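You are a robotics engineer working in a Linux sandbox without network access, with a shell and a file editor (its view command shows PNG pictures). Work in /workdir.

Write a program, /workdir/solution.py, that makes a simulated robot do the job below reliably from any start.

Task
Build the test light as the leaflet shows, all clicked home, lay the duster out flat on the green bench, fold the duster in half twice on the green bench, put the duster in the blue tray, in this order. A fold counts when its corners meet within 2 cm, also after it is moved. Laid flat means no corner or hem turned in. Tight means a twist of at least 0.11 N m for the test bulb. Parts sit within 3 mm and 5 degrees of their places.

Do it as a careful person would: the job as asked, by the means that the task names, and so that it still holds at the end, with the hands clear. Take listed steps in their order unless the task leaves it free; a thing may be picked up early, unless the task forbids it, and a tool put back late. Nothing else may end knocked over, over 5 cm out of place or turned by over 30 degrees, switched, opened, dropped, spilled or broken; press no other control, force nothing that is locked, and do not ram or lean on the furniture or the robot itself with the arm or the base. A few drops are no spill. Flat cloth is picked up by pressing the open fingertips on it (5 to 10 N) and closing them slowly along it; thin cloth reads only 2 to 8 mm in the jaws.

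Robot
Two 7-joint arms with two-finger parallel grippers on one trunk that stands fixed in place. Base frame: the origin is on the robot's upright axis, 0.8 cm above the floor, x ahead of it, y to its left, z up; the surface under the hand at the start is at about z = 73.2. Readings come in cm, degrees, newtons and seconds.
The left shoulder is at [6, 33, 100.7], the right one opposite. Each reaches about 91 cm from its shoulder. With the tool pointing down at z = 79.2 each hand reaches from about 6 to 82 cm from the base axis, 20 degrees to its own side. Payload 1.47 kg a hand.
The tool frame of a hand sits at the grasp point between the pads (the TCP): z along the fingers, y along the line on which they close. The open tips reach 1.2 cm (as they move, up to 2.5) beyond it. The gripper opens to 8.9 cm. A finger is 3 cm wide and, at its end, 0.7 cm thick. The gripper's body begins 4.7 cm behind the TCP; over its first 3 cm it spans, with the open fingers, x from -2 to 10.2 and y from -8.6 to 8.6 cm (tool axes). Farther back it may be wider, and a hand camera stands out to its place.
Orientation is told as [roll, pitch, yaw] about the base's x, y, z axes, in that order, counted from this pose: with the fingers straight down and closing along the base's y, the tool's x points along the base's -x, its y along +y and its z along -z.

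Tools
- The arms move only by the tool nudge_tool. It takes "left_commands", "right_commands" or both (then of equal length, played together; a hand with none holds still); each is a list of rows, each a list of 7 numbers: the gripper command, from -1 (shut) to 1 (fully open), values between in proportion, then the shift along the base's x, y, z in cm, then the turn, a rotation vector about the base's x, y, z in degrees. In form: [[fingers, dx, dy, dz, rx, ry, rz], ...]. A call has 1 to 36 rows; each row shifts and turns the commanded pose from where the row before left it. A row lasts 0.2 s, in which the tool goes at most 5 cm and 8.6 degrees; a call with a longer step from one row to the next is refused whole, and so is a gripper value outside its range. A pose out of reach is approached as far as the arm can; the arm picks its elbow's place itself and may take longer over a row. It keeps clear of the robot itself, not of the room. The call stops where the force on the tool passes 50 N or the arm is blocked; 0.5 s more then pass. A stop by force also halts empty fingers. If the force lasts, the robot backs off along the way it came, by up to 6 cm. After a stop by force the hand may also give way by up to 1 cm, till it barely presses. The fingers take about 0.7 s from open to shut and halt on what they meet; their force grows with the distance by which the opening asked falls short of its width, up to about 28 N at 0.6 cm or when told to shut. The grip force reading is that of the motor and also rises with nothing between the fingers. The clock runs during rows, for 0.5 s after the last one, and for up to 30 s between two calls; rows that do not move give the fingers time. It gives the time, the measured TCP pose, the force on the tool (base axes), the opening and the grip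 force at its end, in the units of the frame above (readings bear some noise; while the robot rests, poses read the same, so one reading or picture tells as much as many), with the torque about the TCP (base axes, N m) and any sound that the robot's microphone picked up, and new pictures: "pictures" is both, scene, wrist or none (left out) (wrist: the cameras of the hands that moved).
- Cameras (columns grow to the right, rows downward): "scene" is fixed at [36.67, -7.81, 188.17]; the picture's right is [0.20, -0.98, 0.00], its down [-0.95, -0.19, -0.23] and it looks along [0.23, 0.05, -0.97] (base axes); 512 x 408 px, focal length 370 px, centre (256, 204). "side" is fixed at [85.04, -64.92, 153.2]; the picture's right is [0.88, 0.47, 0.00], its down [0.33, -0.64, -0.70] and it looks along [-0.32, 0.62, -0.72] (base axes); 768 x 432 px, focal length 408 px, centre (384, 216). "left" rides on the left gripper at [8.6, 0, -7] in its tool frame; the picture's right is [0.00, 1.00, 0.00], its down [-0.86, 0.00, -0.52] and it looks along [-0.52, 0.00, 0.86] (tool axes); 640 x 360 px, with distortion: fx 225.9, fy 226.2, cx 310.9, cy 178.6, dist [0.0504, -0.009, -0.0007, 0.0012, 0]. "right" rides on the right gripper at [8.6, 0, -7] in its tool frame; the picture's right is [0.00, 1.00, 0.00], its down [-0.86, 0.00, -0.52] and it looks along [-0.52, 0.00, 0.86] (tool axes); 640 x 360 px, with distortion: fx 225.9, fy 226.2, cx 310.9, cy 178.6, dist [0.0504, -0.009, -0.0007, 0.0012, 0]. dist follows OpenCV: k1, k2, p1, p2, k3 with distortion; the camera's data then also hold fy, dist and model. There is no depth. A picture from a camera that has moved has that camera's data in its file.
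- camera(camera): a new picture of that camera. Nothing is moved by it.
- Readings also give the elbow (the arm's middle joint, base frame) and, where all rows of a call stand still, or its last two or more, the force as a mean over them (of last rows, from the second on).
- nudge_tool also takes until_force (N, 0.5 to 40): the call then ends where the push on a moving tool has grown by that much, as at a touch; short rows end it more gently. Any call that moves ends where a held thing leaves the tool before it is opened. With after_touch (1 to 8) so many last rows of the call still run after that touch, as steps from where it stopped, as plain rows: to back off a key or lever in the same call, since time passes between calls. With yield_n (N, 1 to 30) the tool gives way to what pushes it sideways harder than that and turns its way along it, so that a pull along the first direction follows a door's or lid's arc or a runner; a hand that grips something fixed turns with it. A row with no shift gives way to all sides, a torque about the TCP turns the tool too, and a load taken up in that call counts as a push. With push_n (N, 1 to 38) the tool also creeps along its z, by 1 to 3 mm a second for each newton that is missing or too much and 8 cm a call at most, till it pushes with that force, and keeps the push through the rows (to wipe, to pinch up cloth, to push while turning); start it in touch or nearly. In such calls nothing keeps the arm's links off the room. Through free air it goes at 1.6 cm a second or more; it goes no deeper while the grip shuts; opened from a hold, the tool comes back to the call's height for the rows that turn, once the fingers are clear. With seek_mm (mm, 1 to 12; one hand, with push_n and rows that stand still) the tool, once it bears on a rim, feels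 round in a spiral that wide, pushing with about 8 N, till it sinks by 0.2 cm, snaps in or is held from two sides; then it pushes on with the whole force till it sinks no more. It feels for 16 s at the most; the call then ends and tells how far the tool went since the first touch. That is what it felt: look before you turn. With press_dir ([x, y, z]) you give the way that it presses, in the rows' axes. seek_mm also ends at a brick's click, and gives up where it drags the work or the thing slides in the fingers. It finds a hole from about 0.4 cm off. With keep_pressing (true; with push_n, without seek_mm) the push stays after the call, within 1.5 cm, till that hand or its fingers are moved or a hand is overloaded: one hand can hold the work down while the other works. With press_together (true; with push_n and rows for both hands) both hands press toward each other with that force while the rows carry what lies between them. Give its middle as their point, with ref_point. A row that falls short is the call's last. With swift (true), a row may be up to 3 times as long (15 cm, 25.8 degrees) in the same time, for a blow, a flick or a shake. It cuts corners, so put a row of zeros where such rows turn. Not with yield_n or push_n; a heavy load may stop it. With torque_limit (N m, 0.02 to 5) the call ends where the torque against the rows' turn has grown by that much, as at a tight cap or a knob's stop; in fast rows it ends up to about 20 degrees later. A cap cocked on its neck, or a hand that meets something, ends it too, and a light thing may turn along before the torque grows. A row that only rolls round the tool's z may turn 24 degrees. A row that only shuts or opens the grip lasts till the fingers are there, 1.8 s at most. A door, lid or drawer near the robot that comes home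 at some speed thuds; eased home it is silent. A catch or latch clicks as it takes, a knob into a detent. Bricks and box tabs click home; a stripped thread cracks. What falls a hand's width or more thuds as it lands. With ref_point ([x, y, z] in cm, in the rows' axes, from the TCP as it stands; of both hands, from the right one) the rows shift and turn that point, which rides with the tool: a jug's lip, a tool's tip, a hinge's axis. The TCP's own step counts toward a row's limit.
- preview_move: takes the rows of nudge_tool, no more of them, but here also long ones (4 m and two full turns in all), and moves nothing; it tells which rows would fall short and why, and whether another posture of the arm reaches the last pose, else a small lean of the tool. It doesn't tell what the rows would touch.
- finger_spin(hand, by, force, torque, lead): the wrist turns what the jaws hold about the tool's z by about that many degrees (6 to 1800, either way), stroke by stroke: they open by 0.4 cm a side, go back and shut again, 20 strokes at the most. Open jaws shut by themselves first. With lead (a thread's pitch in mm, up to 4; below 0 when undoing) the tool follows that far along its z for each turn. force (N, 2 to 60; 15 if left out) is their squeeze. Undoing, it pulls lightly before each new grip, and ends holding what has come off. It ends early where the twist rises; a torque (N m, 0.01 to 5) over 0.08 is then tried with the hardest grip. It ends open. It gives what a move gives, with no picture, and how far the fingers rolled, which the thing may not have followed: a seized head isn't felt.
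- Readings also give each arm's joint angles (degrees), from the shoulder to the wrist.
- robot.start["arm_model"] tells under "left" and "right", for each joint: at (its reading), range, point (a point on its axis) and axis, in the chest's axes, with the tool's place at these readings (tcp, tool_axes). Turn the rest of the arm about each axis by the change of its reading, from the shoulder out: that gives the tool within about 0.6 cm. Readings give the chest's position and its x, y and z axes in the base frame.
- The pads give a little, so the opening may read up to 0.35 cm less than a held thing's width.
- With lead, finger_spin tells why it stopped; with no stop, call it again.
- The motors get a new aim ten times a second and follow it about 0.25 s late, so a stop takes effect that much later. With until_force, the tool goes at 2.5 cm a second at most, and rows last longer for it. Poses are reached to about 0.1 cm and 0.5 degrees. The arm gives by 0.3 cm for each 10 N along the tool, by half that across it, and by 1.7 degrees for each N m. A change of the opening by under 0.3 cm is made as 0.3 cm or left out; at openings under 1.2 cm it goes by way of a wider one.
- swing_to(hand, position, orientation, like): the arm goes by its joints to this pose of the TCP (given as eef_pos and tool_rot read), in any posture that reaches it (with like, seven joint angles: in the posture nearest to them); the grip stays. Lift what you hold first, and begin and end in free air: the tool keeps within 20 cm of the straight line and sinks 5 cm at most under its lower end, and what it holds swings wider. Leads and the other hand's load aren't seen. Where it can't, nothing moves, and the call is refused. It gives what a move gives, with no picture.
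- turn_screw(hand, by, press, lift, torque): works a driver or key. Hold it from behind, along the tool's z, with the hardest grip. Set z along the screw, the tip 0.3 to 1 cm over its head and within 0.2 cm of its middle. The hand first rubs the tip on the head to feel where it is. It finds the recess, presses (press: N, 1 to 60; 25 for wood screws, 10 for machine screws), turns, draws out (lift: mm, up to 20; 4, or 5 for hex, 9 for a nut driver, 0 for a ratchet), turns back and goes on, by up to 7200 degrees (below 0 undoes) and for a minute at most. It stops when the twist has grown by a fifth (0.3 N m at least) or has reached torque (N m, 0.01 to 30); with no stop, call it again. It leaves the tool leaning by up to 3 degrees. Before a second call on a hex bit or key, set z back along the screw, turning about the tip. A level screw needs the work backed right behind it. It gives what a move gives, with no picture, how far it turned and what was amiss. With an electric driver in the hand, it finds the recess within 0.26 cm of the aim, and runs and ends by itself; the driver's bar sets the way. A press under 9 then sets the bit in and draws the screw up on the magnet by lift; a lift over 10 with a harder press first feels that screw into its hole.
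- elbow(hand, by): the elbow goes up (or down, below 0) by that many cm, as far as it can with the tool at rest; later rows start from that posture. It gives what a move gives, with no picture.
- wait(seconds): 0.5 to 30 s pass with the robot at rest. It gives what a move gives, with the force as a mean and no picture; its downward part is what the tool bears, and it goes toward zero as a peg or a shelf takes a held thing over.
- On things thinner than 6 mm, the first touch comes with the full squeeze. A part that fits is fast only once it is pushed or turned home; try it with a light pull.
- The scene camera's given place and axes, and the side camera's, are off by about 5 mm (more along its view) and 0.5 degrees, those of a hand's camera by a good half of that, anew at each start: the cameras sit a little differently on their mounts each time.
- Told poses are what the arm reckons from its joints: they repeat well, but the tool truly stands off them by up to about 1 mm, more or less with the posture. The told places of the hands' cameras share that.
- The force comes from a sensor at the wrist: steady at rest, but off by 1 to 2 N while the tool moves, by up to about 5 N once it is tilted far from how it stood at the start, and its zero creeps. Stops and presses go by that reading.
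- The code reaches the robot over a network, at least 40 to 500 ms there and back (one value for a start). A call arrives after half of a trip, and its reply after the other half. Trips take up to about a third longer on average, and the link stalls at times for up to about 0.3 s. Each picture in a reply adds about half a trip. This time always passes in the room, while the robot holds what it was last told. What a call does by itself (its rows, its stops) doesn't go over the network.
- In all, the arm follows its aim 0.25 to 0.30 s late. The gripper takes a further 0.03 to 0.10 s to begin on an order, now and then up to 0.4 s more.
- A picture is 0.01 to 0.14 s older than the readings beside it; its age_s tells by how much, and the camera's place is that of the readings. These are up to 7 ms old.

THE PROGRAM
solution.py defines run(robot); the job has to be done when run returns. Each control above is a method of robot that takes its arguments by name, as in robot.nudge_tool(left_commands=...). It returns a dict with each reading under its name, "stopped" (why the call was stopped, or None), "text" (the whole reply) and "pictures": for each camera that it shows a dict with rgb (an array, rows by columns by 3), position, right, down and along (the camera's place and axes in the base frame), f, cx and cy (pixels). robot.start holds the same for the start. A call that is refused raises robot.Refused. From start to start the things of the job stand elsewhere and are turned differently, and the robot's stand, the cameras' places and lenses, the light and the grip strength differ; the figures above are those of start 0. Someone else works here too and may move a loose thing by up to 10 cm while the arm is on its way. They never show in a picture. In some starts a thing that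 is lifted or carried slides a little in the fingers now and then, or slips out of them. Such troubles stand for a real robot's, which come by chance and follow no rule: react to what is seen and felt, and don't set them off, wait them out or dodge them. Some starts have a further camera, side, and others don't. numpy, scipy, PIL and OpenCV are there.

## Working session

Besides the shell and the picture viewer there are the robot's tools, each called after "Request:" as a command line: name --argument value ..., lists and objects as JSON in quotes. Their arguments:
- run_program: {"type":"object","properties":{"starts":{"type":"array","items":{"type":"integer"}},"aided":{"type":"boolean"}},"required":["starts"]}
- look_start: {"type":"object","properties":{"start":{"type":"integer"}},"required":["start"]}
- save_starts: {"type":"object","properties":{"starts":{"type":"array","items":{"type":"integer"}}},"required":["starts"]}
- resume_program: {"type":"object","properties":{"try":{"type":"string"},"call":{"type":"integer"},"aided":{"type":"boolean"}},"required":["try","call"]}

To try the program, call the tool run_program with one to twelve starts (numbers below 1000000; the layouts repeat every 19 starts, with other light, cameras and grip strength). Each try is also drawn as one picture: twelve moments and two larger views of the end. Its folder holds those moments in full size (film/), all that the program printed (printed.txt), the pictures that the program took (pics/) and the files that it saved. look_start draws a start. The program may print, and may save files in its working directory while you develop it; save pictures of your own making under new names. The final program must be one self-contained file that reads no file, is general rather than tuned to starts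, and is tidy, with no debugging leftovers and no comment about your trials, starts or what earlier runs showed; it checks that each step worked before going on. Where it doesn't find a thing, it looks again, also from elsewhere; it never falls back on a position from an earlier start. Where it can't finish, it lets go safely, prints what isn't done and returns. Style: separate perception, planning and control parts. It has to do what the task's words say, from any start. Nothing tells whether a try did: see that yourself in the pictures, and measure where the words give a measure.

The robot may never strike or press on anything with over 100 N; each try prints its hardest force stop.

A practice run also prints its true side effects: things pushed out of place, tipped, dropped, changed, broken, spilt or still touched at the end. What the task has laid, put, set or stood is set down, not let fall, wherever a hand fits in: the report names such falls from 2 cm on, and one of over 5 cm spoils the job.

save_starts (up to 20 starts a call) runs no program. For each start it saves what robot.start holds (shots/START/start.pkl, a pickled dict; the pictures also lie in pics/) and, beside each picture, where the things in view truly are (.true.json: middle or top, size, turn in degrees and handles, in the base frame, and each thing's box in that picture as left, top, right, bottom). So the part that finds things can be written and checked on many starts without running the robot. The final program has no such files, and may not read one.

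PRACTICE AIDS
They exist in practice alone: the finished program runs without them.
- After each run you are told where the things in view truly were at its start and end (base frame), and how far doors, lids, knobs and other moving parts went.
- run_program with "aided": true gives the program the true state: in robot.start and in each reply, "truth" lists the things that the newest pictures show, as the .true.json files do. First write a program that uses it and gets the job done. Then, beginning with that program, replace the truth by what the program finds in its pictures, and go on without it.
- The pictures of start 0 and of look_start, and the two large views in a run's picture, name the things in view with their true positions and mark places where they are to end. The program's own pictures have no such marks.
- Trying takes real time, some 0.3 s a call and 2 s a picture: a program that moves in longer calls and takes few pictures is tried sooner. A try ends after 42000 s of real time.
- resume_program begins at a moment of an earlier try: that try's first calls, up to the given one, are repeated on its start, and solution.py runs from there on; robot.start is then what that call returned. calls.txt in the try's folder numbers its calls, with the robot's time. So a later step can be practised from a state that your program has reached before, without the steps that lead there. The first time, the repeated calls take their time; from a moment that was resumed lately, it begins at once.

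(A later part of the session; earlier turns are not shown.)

View /workdir/view/a.png

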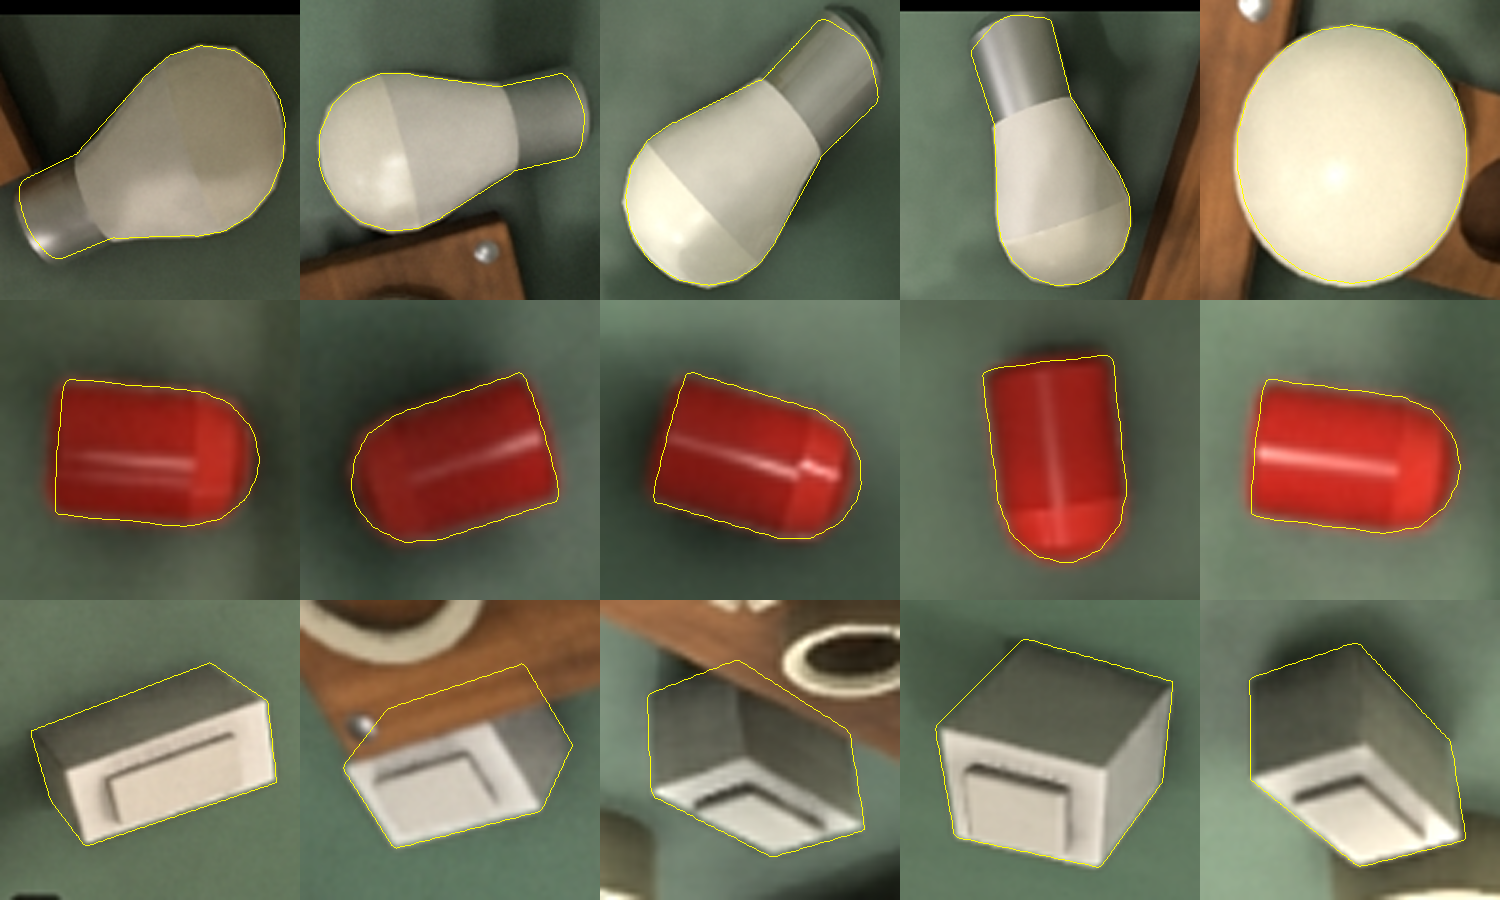

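```bash
cd /workdir && python - <<'E'
s=open('src/10_models.py').read()
s=s.replace("lathe((0, 0.7), (1.4, 0.7), (1.75, 0.6), (2.0, 0.36), (2.1, 0.1))","lathe((0, 0.7), (1.55, 0.7), (1.88, 0.5), (2.06, 0.1))")
s=s.replace("lathe((0, 0.5), (0.4, 1.25), (2.4, 1.25))","lathe((0, 0.6), (0.2, 1.25), (2.4, 1.25))")
s=s.replace("    tilts: tuple = (0, 90, 180)\n","    is_marked: bool = True\n    tilts: tuple = (0, 90, 180)\n")
s=s.replace('1.4, tilts=(0, 90))','1.4,\n            is_marked=False, tilts=(0,))').replace("GLOBE_HEIGHT, tilts=","GLOBE_HEIGHT, is_marked=False, tilts=").replace("1.3, tilts=","1.3, is_marked=False, tilts=")
open('src/10_models.py','w').write(s)
s=open('src/26_parts.py').read()
a=s.index("    def fit(self"); b=s.index("    def search(")
s=s[:a]+'''    def marks(self, pose):
        """Above 0 if the face that would be the part's top shows its bore, strip or rocker; below 0 if it is plain."""
        spots = grid((-1, -1), (1, 1), 0.1).reshape(-1, 2)
        spots = spots[length(spots) <= (1 if self.part.is_round else 2)]
        points = apply(pose, at_height(spots * (0.45 * self.part.size[:2] - 0.22), self.part.size[2] - 0.05))
        slope, total = at_height(spots, 1), 0
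        for view, *_ in self.layers:
            sight = view.eye - points.mean(0)
            if unit(sight) @ pose[:3, 2] > 0.02 * max(length(sight), 17) and view.sample(view.unhidden, points).min() == 1:
                shades = np.log(view.sample(view.rgb, points) + 40.0)
                total += min(np.std(shades - slope @ np.linalg.lstsq(slope, shades)[0]) / 0.021 - 2, 1)
        return np.clip(total, -1, 1) * self.part.is_marked

    def fit(self, place):
        """The likeliest way in which the part rests at about that place, and by how much it beats the next one."""
        poses = []
        for tilt in self.part.tilts:
            yaws = [0] if self.part.is_round and tilt in (0, 180) else range(0, 360, 30)
            guesses = [raised(self.part.resting(place, yaw, tilt), support(place)) for yaw in yaws]
            poses.append(self.refine(max(guesses, key=self.overlap), stride=self.part.size.max() / 5))
            if 0 < tilt < 180:
                poses.append(self.refine(self.part.reversed(poses[-1])))
        overlaps = np.array([self.overlap(pose) for pose in poses])
        scores = overlaps / np.abs(overlaps).max(initial=1) + 0.12 * np.array([self.marks(pose) for pose in poses])
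        return poses[np.argmax(scores)], np.diff(np.sort(np.r_[-1, scores]))[-1]

'''+s[b:]
s=s.replace("poses = [self.fit(place) for","poses = [self.fit(place)[0] for")
open('src/26_parts.py','w').write(s)
s=open('src/24_board.py').read()
s='''def find_board(views, low, high, heights, yaws, cell):
    """The pose of the wooden rectangle that is most like the board, and the share of it that is seen."""
    places, best = grid(low, high, cell), (-np.inf, None)
    offsets = grid((-13, -13), (13, 13), cell)
    for height in heights:
        points = at_height(places, height + BOARD_SIZE[2])
        wood, green = (sum(view.sample(view.colours[name], points) for view in views) for name in ("wood", "green"))
        wood, green = (layer / np.maximum(wood + green, 1) for layer in (wood, green))
        for yaw in yaws:
            beyond = np.max(np.abs(offsets @ turn(UP * yaw)[:2, :2]) - BOARD_SIZE[:2] / 2, -1)
            inside = np.clip(0.5 - beyond / cell, 0, 1)
            likeness = (cv2.filter2D(wood, -1, 2 * inside - (beyond < 2.5), borderType=cv2.BORDER_CONSTANT)
                        - cv2.filter2D(green, -1, inside)) / inside.sum()
            index = np.unravel_index(np.argmax(likeness), likeness.shape)
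            if likeness[index] > best[0]:
                best = likeness[index], pose_of(at_height(places[index], height), turn(UP * yaw))
    return best[::-1]


'''+s
open('src/24_board.py','w').write(s)
E
./build.sh; cat > /tmp/m.py <<'E'
import sys; sys.path.insert(0,'dev'); from pv import *
class R: pass
for s in sorted(int(x) for x in os.listdir('shots')):
    r=R(); r.start=pickle.load(open(f'shots/{s}/start.pkl','rb')); L=Link(r); F=true_frame(shot_truth(s)); V={}
    for c,p in r.start['pictures'].items():
        V[c]=View(p,View.told_pose(p),Hand(L,c).pose if c in('left','right') else None,8.88)
    out=[]
    for cs in (['scene'],['left','right'],['scene','left','right']):
        t=time.time(); B,q=find_board([V[c] for c in cs],(15,-60),(95,60),[74],range(-45,46,3),.5); d=inverse(F)@B; out.append('%.2f %s %.0f'%(q,d[:3,3].round(1),bearing(d[:3,0])))
    print(s,F[:2,3].round(0),'%.0f'%bearing(F[:3,0]),*out,sep=' | ')
print(time.time()-t)
for s in (1,3,4,8,16,17):
    V,F=calibrated(s); t=time.time()
    for vs in (V[:1],V[1:2]):
        B,q=find_board(vs,(-16,-20),(16,20),np.arange(-4,4.1,.5),range(-6,7),.2); print(s,'%.2f'%q,B[:3,3],'%.0f'%bearing(B[:3,0]),'%.1f'%(time.time()-t),end=' | ')
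    print()
E
time python /tmp/m.py
```

```text
0 | [59. -8.] | -4 | 0.75 [0.4 0.2 0.8] -2 | 0.73 [-0.7  0.6  0.8] 1 | 0.77 [-0.1  0.2  0.8] -2
1 | [48. 22.] | 4 | 0.74 [ 0.8  1.3 -0.1] 2 | 0.84 [-0.3  0.3 -0.1] -1 | 0.83 [ 0.2  0.3 -0.1] -1
2 | [51. -3.] | -3 | 0.65 [-0.5 -1.5  0.4] -0 | 0.81 [-0.6  0.   0.4] -0 | 0.83 [-0.6  0.   0.4] -0
3 | [70. -8.] | -7 | 0.73 [-1.2  1.3 -0.2] 1 | 0.64 [-0.5 -0.2 -0.2] -5 | 0.79 [-0.7  0.8 -0.2] -2
4 | [ 52. -14.] | -3 | 0.68 [ 0.3 -0.2 -0.2] -0 | 0.82 [-0.2 -0.2 -0.2] -0 | 0.83 [-0.2 -0.2 -0.2] -0
5 | [46. -8.] | -4 | 0.70 [ 0.  -0.5  0.7] 1 | 0.79 [-0.5 -0.1  0.7] 1 | 0.83 [-0.5 -0.6  0.7] 1
6 | [ 54. -10.] | 3 | 0.67 [-0.9  0.7  0.7] 0 | 0.72 [-0.4  0.7  0.7] 0 | 0.79 [-0.4  0.7  0.7] 0
7 | [ 52. -10.] | 11 | 0.67 [-0.1  0.2  0.4] -2 | 0.73 [-0.1  0.2  0.4] 1 | 0.75 [-0.1  0.2  0.4] 1
8 | [54. -5.] | 2 | 0.68 [-0.7  1.2  1. ] 1 | 0.75 [-1.3  0.2  1. ] 1 | 0.82 [-1.2  1.2  1. ] 1
9 | [56. -5.] | -14 | 0.73 [0.4 0.  0.2] -1 | 0.86 [-1.1 -0.3  0.2] -1 | 0.84 [-0.6 -0.2  0.2] -1
10 | [55. -9.] | -8 | 0.71 [0.1 0.4 1. ] -1 | 0.62 [-0.5  0.8  1. ] 2 | 0.70 [-0.4  0.3  1. ] 2
11 | [ 51. -15.] | -11 | 0.64 [ 0.2  0.4 -0.4] -1 | 0.78 [-0.3  0.3 -0.4] -1 | 0.80 [-0.3  0.3 -0.4] -1
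12 | [ 53. -10.] | 11 | 0.67 [-0.2 -0.   0.3] 1 | 0.81 [-0.7  0.1  0.3] 1 | 0.81 [-0.7  0.1  0.3] 1
13 | [58.  1.] | 5 | 0.68 [ 1.7 -0.4 -1. ] 1 | 0.78 [-0.2  0.3 -1. ] 1 | 0.75 [ 0.7 -0.3 -1. ] -2
14 | [ 54. -22.] | -4 | 0.68 [ 0.2  0.3 -0.7] 1 | 0.84 [ 0.2 -0.2 -0.7] 1 | 0.85 [ 0.2 -0.2 -0.7] 1
15 | [59. -7.] | -7 | 0.74 [ 0.9  0.7 -0.7] 1 | 0.76 [-0.6  0.  -0.7] 1 | 0.76 [-0.1  0.1 -0.7] 1
16 | [51. 11.] | 12 | 0.71 [ 0.2 -0.7 -0.2] 0 | 0.84 [-0.1 -0.1 -0.2] 0 | 0.86 [-0.1 -0.1 -0.2] 0
17 | [ 60. -12.] | 0 | 0.68 [-0.4  0.2 -0.1] 0 | 0.79 [-0.4 -0.3 -0.1] 0 | 0.80 [-0.4  0.2 -0.1] 3
18 | [ 57. -17.] | -8 | 0.72 [-1.  -0.5  0.7] -1 | 0.67 [-0.6  0.1  0.7] -1 | 0.80 [-0.6  0.1  0.7] -1
19 | [59. -8.] | -4 | 0.51 [0.3 1.2 0.8] 1 | 0.73 [-0.7  0.6  0.8] 1 | 0.73 [-0.7  1.1  0.8] 1
20 | [48. 22.] | 4 | 0.71 [-0.3  0.8 -0.5] -1 | 0.84 [-0.4 -0.2 -0.5] -1 | 0.86 [-0.3  0.3 -0.5] -1
22 | [70. -8.] | -7 | 0.66 [-0.  -0.1 -0.6] 1 | 0.69 [-0.5 -0.2 -0.6] -5 | 0.82 [-0.  -0.1 -0.6] -2
36 | [ 60. -12.] | 0 | 0.60 [-0.9  0.7 -0.1] 3 | 0.75 [-0.4 -0.3 -0.1] -3 | 0.81 [-0.4 -0.3 -0.1] -3
38 | [59. -8.] | -4 | 0.70 [ 0.3  0.7 -1. ] -2 | 0.77 [-0.1  0.2 -1. ] 1 | 0.81 [-0.1  0.2 -1. ] 1
1900 | [59. -8.] | -4 | 0.69 [-0.6 -0.4  0.4] 1 | 0.76 [-1.2  0.6  0.4] 1 | 0.80 [-0.6  0.1  0.4] 1
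1903 | [70. -8.] | -7 | 0.66 [ 0.5 -0.5  0.2] 1 | 0.61 [-0.5 -0.6  0.2] -2 | 0.68 [ 0.  -0.6  0.2] -2
1917 | [ 60. -12.] | 0 | 0.72 [-0.9  2.7 -0.8] 0 | 0.71 [ 0.1  0.2 -0.8] 3 | 0.71 [-0.4  1.2 -0.8] 3
0.12023162841796875
1 0.78 [-0.  -0.  -0.5] 0 1.3 | 1 0.76 [ 0.2 -0.   0. ] 0 2.6 | 
3 0.76 [-0.4  0.2  0.5] 0 1.3 | 3 0.72 [ 0.2 -0.   0. ] 0 2.6 | 
4 0.74 [-0.2 -0.   0. ] 0 1.3 | 4 0.75 [-0. -0. -1.] 0 2.6 | 
8 0.72 [-0.2 -0.  -0.5] 0 1.3 | 8 0.69 [ 0.2 -0.  -0.5] 1 2.6 | 
16 0.78 [-0.2 -0.   0. ] 0 1.3 | 16 0.74 [ 0.2 -0.   0. ] 0 2.7 | 
17 0.70 [-0.2 -0.  -0.5] 0 1.3 | 17 0.69 [-0.  -0.  -0.5] 1 2.6 | 
real	0m28.518s
user	0m28.146s
sys	0m0.257s
```

```bash
cd /workdir && cat > src/28_bench.py <<'E'
def bench_extent(views):
    """Low and high corner of the part of the bench top that is seen round the board."""
    places = grid((-45, -60), (70, 110), 0.5)
    green = np.max([view.sample(view.colours["green"], at_height(places, 0)) for view in views], 0) > 0.5
    patches, _ = ndimage.label(ndimage.binary_opening(green, iterations=2))
    top = patches == np.argmax(np.bincount(patches.ravel())[1:]) + 1
    xs, ys = places[top.sum(1) > 16, 0, 0], places[0, top.sum(0) > 16, 1]
    return np.array([xs[0], ys[0]]), np.array([xs[-1], ys[-1]])


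def find_clutter(views, known, low, high):
    """Points on whatever stands on the bench besides the known pieces: all space through which no green is seen."""
    places = grid(low + 1, high - 1, 0.6)
    heights = np.r_[np.arange(0.3, CLUTTER_HEIGHT, 0.7), np.arange(CLUTTER_HEIGHT + 1, LEAFLET_HEIGHT)]
    layers = []
    for view in views:
        explained = cv2.dilate(view.silhouette(known, (0, 0, *view.unhidden.shape[::-1])), np.ones((7, 7)))
        layers.append(np.dstack([view.colours["green"], (view.unhidden - view.colours["green"]) * (1 - explained)]))
    at_back = places[..., 0] > low[0] + BACK_ROW
    solid = np.zeros(places.shape[:2] + heights.shape, bool)
    for level, height in enumerate(heights):
        green, other = np.max([view.sample(layer, at_height(places, height)) for view, layer in zip(views, layers)], 0).T
        below = solid[..., level - 1] if level else ndimage.binary_opening((other.T > 0.5) & (green.T < 0.5))
        solid[..., level] = below & (green.T < 0.5) & (at_back | (height < CLUTTER_HEIGHT))
    x, y, z = np.nonzero(solid & ~ndimage.binary_erosion(solid))
    return at_height(places[x, y], heights[z])


E
python - <<'E'
s=open('/workdir/src/10_models.py').read()
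s=s.replace("TRAY_FLOOR = 20.0, 2.8, 0.4\n","TRAY_FLOOR = 20.0, 2.8, 0.4\nCLUTTER_HEIGHT, LEAFLET_HEIGHT = 7, 28\nBACK_ROW = 45  # From this far behind the bench's front edge, things may be as tall as the leaflet.\n")
open('/workdir/src/10_models.py','w').write(s)
E
./build.sh; cat > /tmp/m.py <<'E'
import sys; sys.path.insert(0,'dev'); from pv import *
class R: pass
def startviews(s,F):
    r=R(); r.start=pickle.load(open(f'shots/{s}/start.pkl','rb')); L=Link(r)
    return {c:View(p,inverse(F)@View.told_pose(p),inverse(F)@Hand(L,c).pose if c in('left','right') else None,8.88) for c,p in r.start['pictures'].items()}
for s in sorted(int(x) for x in os.listdir('shots')):
    V=startviews(s,true_frame(shot_truth(s)))
    print(s,*[np.concatenate(bench_extent([V[c] for c in cs])) for cs in(['scene'],['left','right'])])
ims=[]
for s in (1,3,4,8,16,17):
    V,F=calibrated(s); known=[BOARD]+sum(RIMS.values(),[])
    for p in KIT: known+=p.at(Finder(p,V[:2],sum(RIMS.values(),[])).fit(p.middle(true_pose(p,V[-1].d['truth'],F)))[0])
    t=time.time(); P=find_clutter(V[:7],known,np.array([-21.5,-45]),np.array([45,67])); print(len(P),time.time()-t)
    im=np.zeros((116,190),np.uint8); np.maximum.at(im,(((45.3-P[:,0])/.6).round().astype(int),((67.3-P[:,1])/.6+.3).round().astype(int)),np.clip(30+P[:,2]*25,0,255).astype(np.uint8))
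    ims.append(cv2.resize(cv2.applyColorMap(im,cv2.COLORMAP_JET),None,fx=3,fy=3,interpolation=0))
cv2.imwrite('view/a.png',mont(ims,3,1))
E
time python /tmp/m.py
```

```text
0 [-21.5 -60.   49.   68. ] [-22.5 -60.   48.   68. ]
1 [-22.  -60.   48.5  69.5] [-22.  -60.   47.5  67.5]
2 [-23.  -19.5  47.   66.5] [-22.5 -60.   48.   68. ]
3 [-23.5 -60.   46.   69. ] [-23. -60.  49.  69.]
4 [-22.5 -60.   48.5  68.5] [-22.5 -60.   48.   68. ]
5 [-22.  -60.   47.5  66.5] [-14. -60.  47.  68.]
6 [-23.  -60.   46.5  68. ] [-22. -46.  49.  70.]
7 [-22.5 -26.5  48.5  68. ] [-20.5 -60.   47.5  67.5]
8 [  5.  -60.   47.   68.5] [-23.  -60.   48.   67.5]
9 [-22.5 -60.   48.   68. ] [-23.  -60.   48.   67.5]
10 [-22.5 -56.5  24.5  45. ] [-22.  -60.   48.   67.5]
11 [-23.  -60.   48.5  68.5] [-22.5 -60.   48.   69.5]
12 [-22.5 -60.   47.5  65.5] [-22.5 -60.   47.5  67.5]
13 [-21.5 -60.   50.5  67.5] [-23.  -60.   47.   67.5]
14 [-22.  -60.   47.5  68.5] [-22.  -60.   48.5  67.5]
15 [-21.5 -60.   49.   69. ] [-23.  -60.   46.   67.5]
16 [-23.5 -19.   46.5  54. ] [-22.  -60.   48.   67.5]
17 [-22.5 -60.   47.5  68. ] [-23.  -60.   47.5  67.5]
18 [-23.5 -60.   46.5  66.5] [-22.5 -60.   48.   68.5]
19 [-22.  -17.   48.5  69.5] [-22.5 -60.   47.   67.5]
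20 [-23.  -60.   47.5  69. ] [-22.  -60.   47.5  68.5]
22 [-22.  -60.   47.5  67.5] [-23.5 -60.   47.   68. ]
36 [-23.5 -60.   46.5  68.5] [-22.5 -60.   47.   68. ]
38 [-22.  -60.   48.5  69. ] [-23.  -60.   47.   67.5]
1900 [-22.  -60.   47.   66.5] [-22.5 -60.   47.   67.5]
1903 [-22.  -60.   48.5  67.5] [-23.  -60.   47.5  67. ]
1917 [-23.5 -60.   46.   70. ] [-22.5 -60.   46.   70. ]
14625 0.33072328567504883
20441 0.30030369758605957
20298 0.3088088035583496
19506 0.24902868270874023
17020 0.3173222541809082
19600 0.30365848541259766
real	0m8.382s
user	0m8.207s
sys	0m0.309s
```

View /workdir/view/a.png

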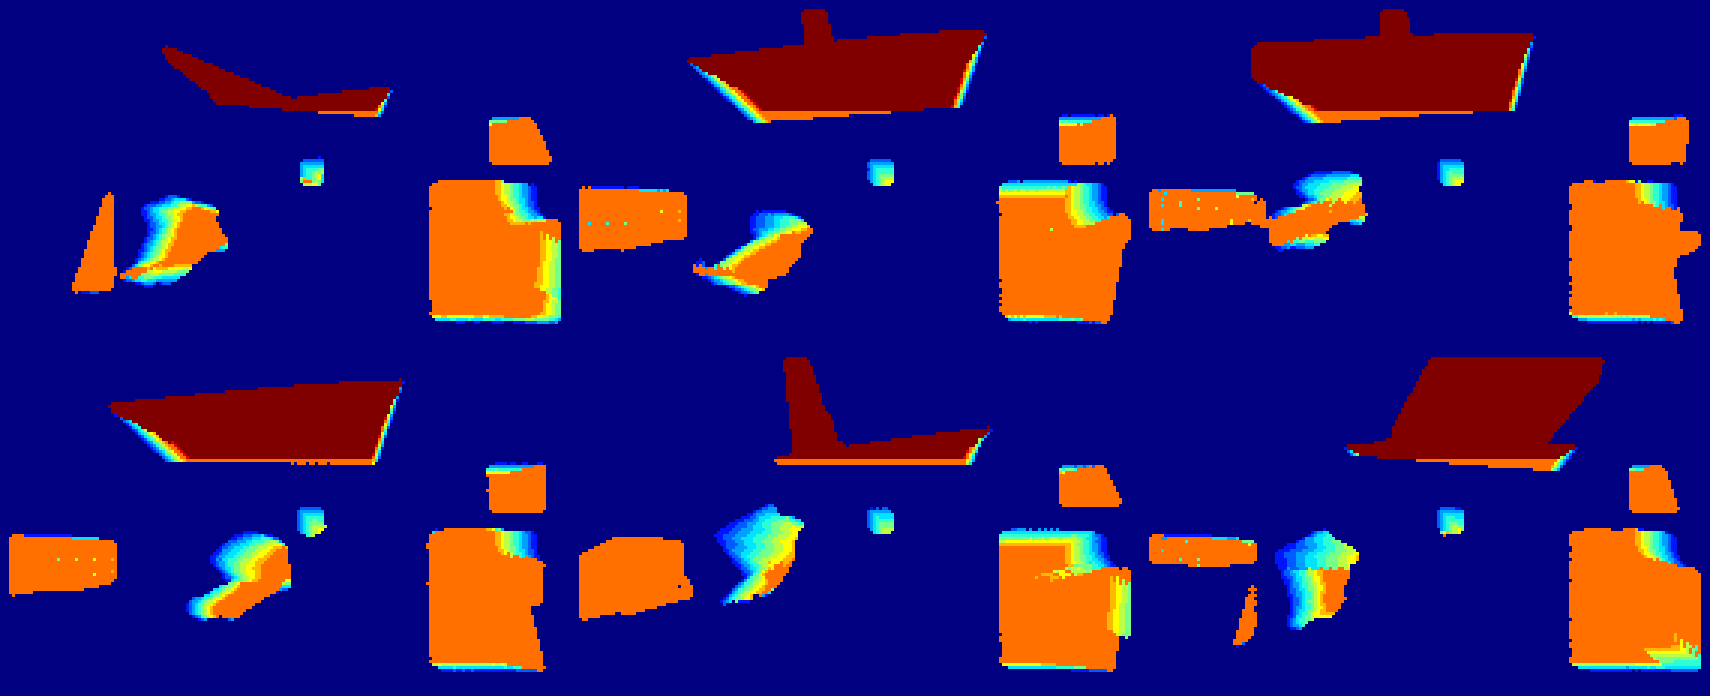

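```bash
cd /workdir && for r in 017 029 030 031; do echo "== $r"; awk '/^def run\(robot\)/{p=1} p' runs/${r}_start0/solution.py | cut -c1-260 | head -32; done; tail -22 runs/031_start0/log.txt | cut -c1-170
```

```text
== 017
def run(robot):
    L,l,r,F=rig(robot)
    pos=lambda n:apply(inverse(F),TRUTH[n]['centre'])
    def rep(tag,x,n='test bulb'):
        l.view(); log(_N[0],tag,pos(n),TRUTH[n]['yaw'],TRUTH[n]['tilt'],'H',pos('bulb holder')[2:],TRUTH['bulb holder']['yaw'],'tcp',r.pose[:3,3],r.read('tool_rot')[2],'F',r.read('wrist_force'),'T',r.read('ft_torque')[2],extra(x)[:90])
    rep('start',L.reading)
    r.move(pose_of([0,5.5,11.5],attitude(-60))); x=r.fingers(6,5.4,4.9,4.9); rep('loose',x)
    x=r.move(pose_of([0,5.5,11.5],attitude(120))); rep('loose',x)
    for stroke in range(4):
        x=r.fingers(4.6,3.8,3.8); rep('grip',x)
        x=r.fingers(*[3.8]*5,push_n=10,yield_n=1.5); rep('push',x)
        for k in range(3):
            x=r.play([r.row(np.eye(4),pose_of(rotation=turn(-UP*8)))]*8,push_n=10,yield_n=1.5,torque_limit=0.05); rep('turn',x)
            if x['stopped']: break
        if x['stopped']: break
        r.fingers(5.6,5.6); r.move(pose_of([0,5.5,11.5],attitude(120)))
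    for i in range(25):
        x=r.play([r.row(np.eye(4),pose_of(rotation=turn(-UP*4)))]); rep('step',x)
== 029
def run(robot):
    L,l,r,F=rig(robot); D=[]; r.swing(pose_of(r.pose[:3,3],attitude(r.outward(r.pose[:3,3]))))
    for p in ([-17,22],[16,-8],[-2,-14],[17,14]):
        R=attitude(r.outward(p))
        r.move(tipp([*p,16],R,1.5)); r.fingers(1.5,1.5); c=tipp([*p,.1],R,1.5); r.move(raised(c,1)); r.move(c)
        u=np.r_[heading(r.outward(p)),0]; v=np.cross(UP,u)
        for d in [0*u,-.6*UP-.3*u,-.6*UP-.3*u,-.5*UP-.2*u,.3*v,-.6*v,.3*v,.3*u,-.6*u,.3*u,.5*UP+.2*u,.6*UP+.3*u,.6*UP+.3*u]:
            c2=shifted(c,d); x=r.play([r.row(c,c2)]+[r.row(c,c)]*3); c=c2
            e=c[:3,3]-r.pose[:3,3]; f=F[:3,:3].T@r.read('mean force')
            D.append(dict(c=F@c,m=F@r.pose,f=r.read('mean force'),t=r.read('ft_torque'),q=r.read('joint angles')))
            log('%.0f'%length(np.array(p)-r.shoulder[:2]),np.array([e@u,e@v,e[2]]),np.array([f@u,f@v,f[2]]),turn_vector(c[:3,:3]@r.pose[:3,:3].T)@v)
            if x['stopped']: break
        r.commanded=None; r.move(raised(r.pose,15))
    pickle.dump(D,open('D.pkl','wb'))
== 030
def run(robot):
    L,l,r,rep,rel=setup(robot)
    mid=r.outward([0,5.5]); z=11
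    r.swing(pose_of([0,5.48,16],attitude(mid)))
    for k in range(4):
        r.commanded=None; r.move(pose_of([0,5.48,z],attitude(mid+145))); r.commanded=None; r.move(pose_of([0,5.48,z],attitude(mid+145))); rep('grip',r.fingers(4.8,0,0),1)
        rep('bear',bear(r,16))
        for i in range(4):
            x=rep('turn',rel([0,0,-.36*8/360],8,9,torque_limit=0.08),1)
            if x['stopped']: break
        if x['stopped']:
            rep('bear',bear(r,20))
            for i in range(12): rep('small',rel([0,0,0],4),1)
        rep('ease',bear(r,3,verbose=True)); z=r.pose[2,3]
        rep('open',r.fingers(6,6),1)
        if x['stopped']: break
== 031
def run(robot):
    L,l,r,rep,rel=setup(robot)
    mid=r.outward([0,5.5]); z=10.5
    r.swing(pose_of([0,5.48,16],attitude(mid+40))); r.move(pose_of([0,5.48,z],attitude(mid+40)))
    for lift in (.08,.12,.16,.22,.3):
        r.move(pose_of([0,5.48,z-.5],attitude(mid+40))); r.move(pose_of([0,5.48,z],attitude(mid+40)))
        rep('grip',r.fingers(4.8,0,0))
        rep('lift',rel([0,0,lift/2],0,2),1)
        x=rep('open',r.fingers(6,6),1)
        if heard(x) or TRUTH['bulb holder']['centre'][2]>77.5: break
    rep('grip',r.fingers(4.8,0,0))
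    if not heard(x):
        rep('bear',bear(r,36,verbose=True),1); rep('ease',bear(r,3,verbose=True))
    for i in range(8): rep('small',rel([0,0,0],2),1)
    rep('open',r.fingers(6,6),1)
 105    bear [-0.04  5.5  10.37] [-1.57 -0.51 32.3 ] heard: snap
 106    bear [-0.04  5.51 10.1 ] [ 1.09  0.18 32.  ] 
 107    bear [-0.01  5.48  9.79] [ 1.37  0.5  32.2 ] 
 109    bear [-0.03  5.47  9.51] [ 3.19  1.63 31.8 ] 
 111    bear [-0.15  5.33  8.27] [ 4.28  1.9  21.5 ] 
 113    bear [-0.15  5.33  8.24] [ 0.76 -0.85 31.8 ] 
 115    bear [-0.15  5.33  8.23] [ 0.73 -0.35 35.2 ] 
 115 bear [-0.15  5.33  8.23] 73.6 F [ 0.7 -0.4 35.2] T 0.03 heard: snap B 8.0 160.0 H 4.2 104.0 rel 56.0
 117    bear [-0.13  5.34  8.25] [ 2.11  1.35 26.  ] 
 119    bear [-0.09  5.37  8.24] [ 1.54  0.91 18.2 ] 
 120    bear [-0.06  5.39  8.25] [1.8  1.53 8.1 ] 
 122    bear [-0.05  5.39  8.25] [-0.08 -0.31  4.  ] 
 122 ease [-0.05  5.39  8.25] 73.6 F [-0.1 -0.3  4. ] T 0.02  
 124 small [-0.06  5.39  8.26] 73.0 F [ 0. -1.  4.] T 0.72  B 8.0 160.0 H 4.2 104.0 rel 56.0
 125 small [-0.07  5.38  8.26] 71.0 F [ 1.2 -0.5  4. ] T 0.76  B 8.0 160.0 H 4.2 104.0 rel 56.0
 128 small [-0.07  5.39  8.27] 68.7 F [ 0.9 -0.2  3.6] T 0.62  B 8.0 160.0 H 4.2 104.0 rel 56.0
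 130 small [-0.08  5.38  8.28] 66.6 F [ 0.6 -0.5  4.3] T 0.51  B 8.0 160.0 H 4.2 104.0 rel 56.0
 131 small [-0.11  5.33  8.28] 64.4 F [ 0.3 -0.6  4.4] T 0.46  B 8.0 160.0 H 4.2 104.0 rel 56.0
 133 small [-0.14  5.28  8.27] 62.5 F [-2.8 -1.7  5.4] T 0.52  B 8.0 160.0 H 4.2 104.0 rel 56.0
 135 small [-0.17  5.26  8.26] 60.9 F [-2.4 -1.7  5.2] T 0.59  B 8.0 160.0 H 4.2 104.0 rel 56.0
 137 small [-0.17  5.26  8.28] 58.8 F [-3.4 -3.8  6.4] T 0.66  B 8.0 160.0 H 4.2 104.0 rel 56.0
 140 open [-0.17  5.25  8.27] 58.9 F [ 0.  -0.6 -0.6] T 0.01  B 8.0 160.0 H 4.2 104.0 rel 56.0
```

```bash
cd /workdir && cat > /tmp/m.py <<'E'
import sys; sys.path.insert(0,'dev'); from pv import *
class R: pass
for s in sorted(int(x) for x in os.listdir('shots')):
    r=R(); r.start=pickle.load(open(f'shots/{s}/start.pkl','rb')); L=Link(r); F=true_frame(shot_truth(s)); h=Hand(L,'left'); h.frame=F; S=Space(np.zeros((1,3)),68.7)
    a=min(bearing([40,48-h.shoulder[1]]),40); P=pose_of(at_height(h.shoulder[:2]+heading(a)*45,26),attitude(a)); q,ok=h.arm.solve((F@P)[None]); Q=np.linspace(h.read('joint angles'),q[0],9)
    T=inverse(F)@h.arm.chain(Q)[0]
    print(s,h.shoulder.round(0),'elbow x %.0f'%apply(inverse(F),h.read('elbow'))[0],S.elbow_room(h,Q).round(0),'tool y',T[:,1,3].max().round(0),'x',T[:,0,3].max().round(0),'z',T[:,2,3].min().round(0),ok)
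print(h.arm.low,h.arm.high)
h.frame=np.eye(4)
for z in (3,7,11,16):
    d=np.arange(66,75,.5); q,ok=h.arm.solve(np.array([pose_of([6+x,33,74+z],attitude(0)) for x in d])); print(z,d[ok].max(),q[:,3].round(0)[6:15])
E
python /tmp/m.py
```

```text
0 [-55.  37.  27.] elbow x -54 [16. 18. 21. 24. 26. 29. 28. 25. 22.] tool y 49.0 x -12.0 z 26.0 [ True]
1 [-41.  14.  27.] elbow x -44 [42. 40. 39. 37. 36. 34. 33. 32. 30.] tool y 43.0 x -6.0 z 26.0 [ True]
2 [-46.  33.  27.] elbow x -53 [27. 29. 31. 33. 31. 30. 28. 25. 23.] tool y 49.0 x -4.0 z 26.0 [ True]
3 [-69.  33.  27.] elbow x -69 [24. 26. 29. 31. 33. 32. 29. 26. 22.] tool y 49.0 x -26.0 z 26.0 [ True]
4 [-49.  45.  26.] elbow x -50 [19. 20. 21. 22. 22. 23. 23. 24. 21.] tool y 48.0 x -4.0 z 26.0 [ True]
5 [-42.  38.  27.] elbow x -38 [13. 15. 18. 21. 24. 27. 26. 24. 22.] tool y 49.0 x 1.0 z 26.0 [ True]
6 [-46.  45.  27.] elbow x -44 [11. 12. 14. 17. 19. 21. 22. 23. 21.] tool y 48.0 x -1.0 z 26.0 [ True]
7 [-37.  51.  27.] elbow x -36 [11. 12. 13. 14. 15. 16. 16. 17. 17.] tool y 48.0 x 8.0 z 26.0 [ True]
8 [-46.  40.  28.] elbow x -45 [17. 19. 21. 23. 25. 27. 28. 25. 21.] tool y 49.0 x -2.0 z 26.0 [ True]
9 [-57.  25.  27.] elbow x -57 [40. 41. 42. 41. 38. 35. 31. 28. 25.] tool y 48.0 x -15.0 z 25.0 [ True]
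10 [-55.  35.  28.] elbow x -54 [30. 31. 32. 32. 33. 31. 28. 25. 22.] tool y 49.0 x -11.0 z 26.0 [ True]
11 [-53.  39.  26.] elbow x -54 [27. 28. 28. 29. 29. 30. 28. 25. 22.] tool y 49.0 x -9.0 z 26.0 [ True]
12 [-38.  51.  27.] elbow x -41 [11. 12. 13. 14. 15. 16. 17. 17. 17.] tool y 48.0 x 7.0 z 26.0 [ True]
13 [-49.  36.  26.] elbow x -44 [10. 13. 16. 20. 24. 28. 29. 26. 22.] tool y 49.0 x -6.0 z 26.0 [ True]
14 [-52.  52.  26.] elbow x -54 [11. 12. 13. 14. 14. 15. 16. 16. 17.] tool y 48.0 x -7.0 z 26.0 [ True]
15 [-57.  33.  26.] elbow x -59 [22. 25. 27. 30. 32. 31. 29. 26. 22.] tool y 49.0 x -15.0 z 26.0 [ True]
16 [-39.  31.  27.] elbow x -48 [39. 37. 35. 33. 31. 29. 27. 25. 23.] tool y 49.0 x 2.0 z 26.0 [ True]
17 [-54.  45.  27.] elbow x -55 [17. 19. 20. 21. 22. 23. 23. 23. 21.] tool y 48.0 x -9.0 z 26.0 [ True]
18 [-57.  42.  27.] elbow x -58 [24. 24. 25. 25. 26. 26. 27. 24. 21.] tool y 49.0 x -12.0 z 26.0 [ True]
19 [-55.  37.  27.] elbow x -54 [16. 18. 21. 24. 26. 29. 28. 25. 22.] tool y 49.0 x -12.0 z 26.0 [ True]
20 [-41.  14.  26.] elbow x -45 [47. 45. 43. 40. 38. 36. 34. 32. 30.] tool y 43.0 x -6.0 z 26.0 [ True]
22 [-69.  33.  26.] elbow x -69 [24. 26. 28. 31. 32. 32. 29. 26. 23.] tool y 49.0 x -26.0 z 26.0 [ True]
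36 [-54.  45.  27.] elbow x -51 [22. 22. 22. 23. 23. 23. 23. 22. 21.] tool y 48.0 x -9.0 z 25.0 [ True]
38 [-55.  37.  26.] elbow x -60 [22. 24. 26. 28. 29. 30. 29. 25. 22.] tool y 49.0 x -12.0 z 26.0 [ True]
1900 [-55.  37.  27.] elbow x -55 [26. 27. 28. 29. 30. 30. 28. 25. 22.] tool y 49.0 x -12.0 z 26.0 [ True]
1903 [-69.  33.  27.] elbow x -70 [29. 30. 32. 33. 34. 32. 29. 26. 23.] tool y 49.0 x -26.0 z 26.0 [ True]
1917 [-54.  45.  26.] elbow x -52 [21. 22. 22. 23. 23. 23. 24. 24. 21.] tool y 48.0 x -9.0 z 25.0 [ True]
[-175. -116. -175.   -3. -175.  -95. -175.] [175. 118. 175. 181. 175. 178. 175.]
3 72.5 [61. 58. 55. 52. 48. 43. 37. 25. 28.]
7 72.0 [60. 57. 54. 50. 46. 41. 34. 23. 31.]
11 71.5 [57. 54. 51. 47. 42. 35. 23. 30. 31.]
16 70.5 [51. 47. 43. 37. 24. 28. 27. 26. 25.]
```

```bash
cd /workdir && grep -v "  bear" runs/030_start0/log.txt | cut -c1-130 | head -42; head -4 runs/017_start0/log.txt | cut -c1-150; grep -h "seek" runs/0*/log.txt | head -5 | cut -c1-220
```

```text
   9 grip [-0.02  5.49 11.  ] 178.4 F [-0.2 -0.8 -0.4] T -0.01  B 8.4 -103.0 H 4.2 143.0 rel 114.0
  12 bear [-0.05  5.48 10.99] 178.4 F [-0.1 -1.4 16.4] T 0.02  
  16 turn [-0.06  5.45 10.88] 106.7 F [ 0.  -1.9 16.4] T 0.02  B 8.3 -174.0 H 4.2 143.0 rel 43.0
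  20 turn [-0.07  5.49 10.83] 34.5 F [-1.7 -1.4 16.2] T 0.02 heard: pop B 8.2 114.0 H 4.2 143.0 rel -29.0
  24 turn [-0.09  5.49 10.73] -37.6 F [-0.4  0.3 15.7] T 0.02  B 8.2 41.0 H 4.2 142.0 rel -101.0
  28 turn [-0.01  5.54 10.64] -109.3 F [-1.4 -0.4 16.5] T 0.03  B 8.1 -30.0 H 4.2 142.0 rel -172.0
  31 ease [-0.04  5.5  10.65] -109.4 F [1.6 0.5 2.8] T 0.02  
  32 open [-0.11  5.39 10.36] -109.4 F [ 0.  -0.4 -0.3] T 0.01  B 8.1 -31.0 H 4.2 142.0 rel -173.0
  41 grip [ 0.06  5.51 10.63] 178.4 F [ 0.1 -0.3  0. ] T 0.0  B 8.1 -31.0 H 4.2 142.0 rel -173.0
  46 bear [ 0.03  5.46 10.62] 178.5 F [ 0.2 -0.5 16.9] T -0.01  
  52 turn [-0.03  5.4  10.57] 106.4 F [-1.3 -2.3 17.9] T 0.03  B 8.0 -103.0 H 4.2 142.0 rel 115.0
  56 turn [ 0.    5.47 10.52] 56.8 F [ 0.4 -0.6 -0.4] T -0.01  B 8.0 -152.0 H 4.2 142.0 rel 66.0
  63 bear [-0.04  5.46 10.51] 56.8 F [-0.9 -0.4 21. ] T 0.0  
  65 small [-0.04  5.44 10.5 ] 53.2 F [-1.3 -0.7 21.5] T 0.14  B 8.0 -156.0 H 4.2 139.0 rel 65.0
  67 small [-0.03  5.45 10.5 ] 49.3 F [-1.5 -0.5 21.3] T 0.18  B 8.0 -160.0 H 4.2 136.0 rel 64.0
  69 small [-0.05  5.48 10.5 ] 45.0 F [-1.8 -0.4 21.3] T 0.16  B 8.0 -164.0 H 4.2 133.0 rel 63.0
  71 small [-0.12  5.5  10.5 ] 41.4 F [-1.6 -0.5 21. ] T 0.15  B 8.0 -168.0 H 4.2 131.0 rel 61.0
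  73 small [-0.11  5.51 10.5 ] 37.3 F [-1.4 -0.5 21.1] T 0.19  B 7.9 -172.0 H 4.2 128.0 rel 60.0
  75 small [-0.1   5.51 10.5 ] 33.0 F [-0.8 -0.2 21. ] T 0.16  B 7.9 -176.0 H 4.2 124.0 rel 60.0
  77 small [-0.1  5.5 10.5] 29.3 F [-1.6 -0.3 21.3] T 0.17  B 7.9 -180.0 H 4.2 122.0 rel 58.0
  78 small [-0.09  5.49 10.49] 25.2 F [-1.5 -0.2 21.3] T 0.18  B 7.9 176.0 H 4.2 119.0 rel 57.0
  80 small [-0.09  5.49 10.49] 21.4 F [-1.  -0.5 21.2] T 0.17  B 7.9 172.0 H 4.2 116.0 rel 56.0
  82 small [-0.1   5.51 10.48] 17.2 F [-1.9  0.  21.3] T 0.16  B 7.9 168.0 H 4.2 113.0 rel 55.0
  84 small [-0.12  5.52 10.47] 13.0 F [-1.1 -0.4 21.2] T 0.15  B 7.9 164.0 H 4.2 109.0 rel 55.0
  85 small [-0.12  5.53 10.47] 9.0 F [-1.1 -0.2 21.1] T 0.17  B 7.9 160.0 H 4.2 105.0 rel 55.0
  90 ease [-0.15  5.5  10.48] 8.6 F [-0.5 -0.3  3.6] T 0.01  
  92 open [-0.15  5.49 10.48] 8.6 F [ 0.1 -0.5 -0.4] T 0.01  B 7.9 160.0 H 4.2 104.0 rel 56.0
  24 1 start [0.72 5.22 9.1 ] -143.0 15 H [4.2] 163.0 tcp [ 0.09  5.58 11.81] -154.3 F [ 0.2 -0.1 -0.4] T 0.0 
  28 4 loose [0.53 5.01 9.1 ] -141.0 13 H [4.2] 163.0 tcp [ 0.03  5.43 11.47] 116.2 F [ 0.1 -0.1 -0.2] T 0.0 
  34 6 loose [0.   5.47 8.7 ] -142.0 0 H [4.2] 163.0 tcp [-0.06  5.4  11.37] -63.7 F [ 0.2 -0.5 -0.1] T 0.0 
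  36 8 grip [0.   5.47 8.7 ] -142.0 0 H [4.2] 163.0 tcp [ 0.01  5.45 11.43] -63.8 F [ 0.6  0.2 -0.1] T 0.0 
  34 13 seek bulb holder [-0.2   5.19  4.4 ] 163.0 1 tip [-0.21  5.19  4.56] w 3.31 F [-0.1 -0.5  1.3] T [0.01 0.   0.  ] right joints allow a turn about the tool's z of: [170.0, -230.0] | the right tool went since the f
  81 28 seek skirt ring [-0.3   5.19  4.9 ] -20.0 0 tip [-0.29  5.21  4.39] w 4.45 F [-0.3 -0.9  1.4] T [0.   0.01 0.  ] right joints allow a turn about the tool's z of: [170.0, -240.0] | the right tool went since the fi
 233 33 seek module [-0.11 -0.15  3.5 ] -94.0 1 tip [-0.08 -0.15  3.21] w 4.0 F [  2.8 -13.8  10.1] the right tool went since the first touch: [-0.16, 0.32, -0.49]
 340 seek switch [-0.1  -0.25  3.5 ] -95.0 2 tipz 3.27 w 4.0 Fz 0.6 
 441 seek fuse [ 1.87 -5.52  3.5 ] 86.0 2 tipz 3.43 w 1.4 Fz 1.7 
```

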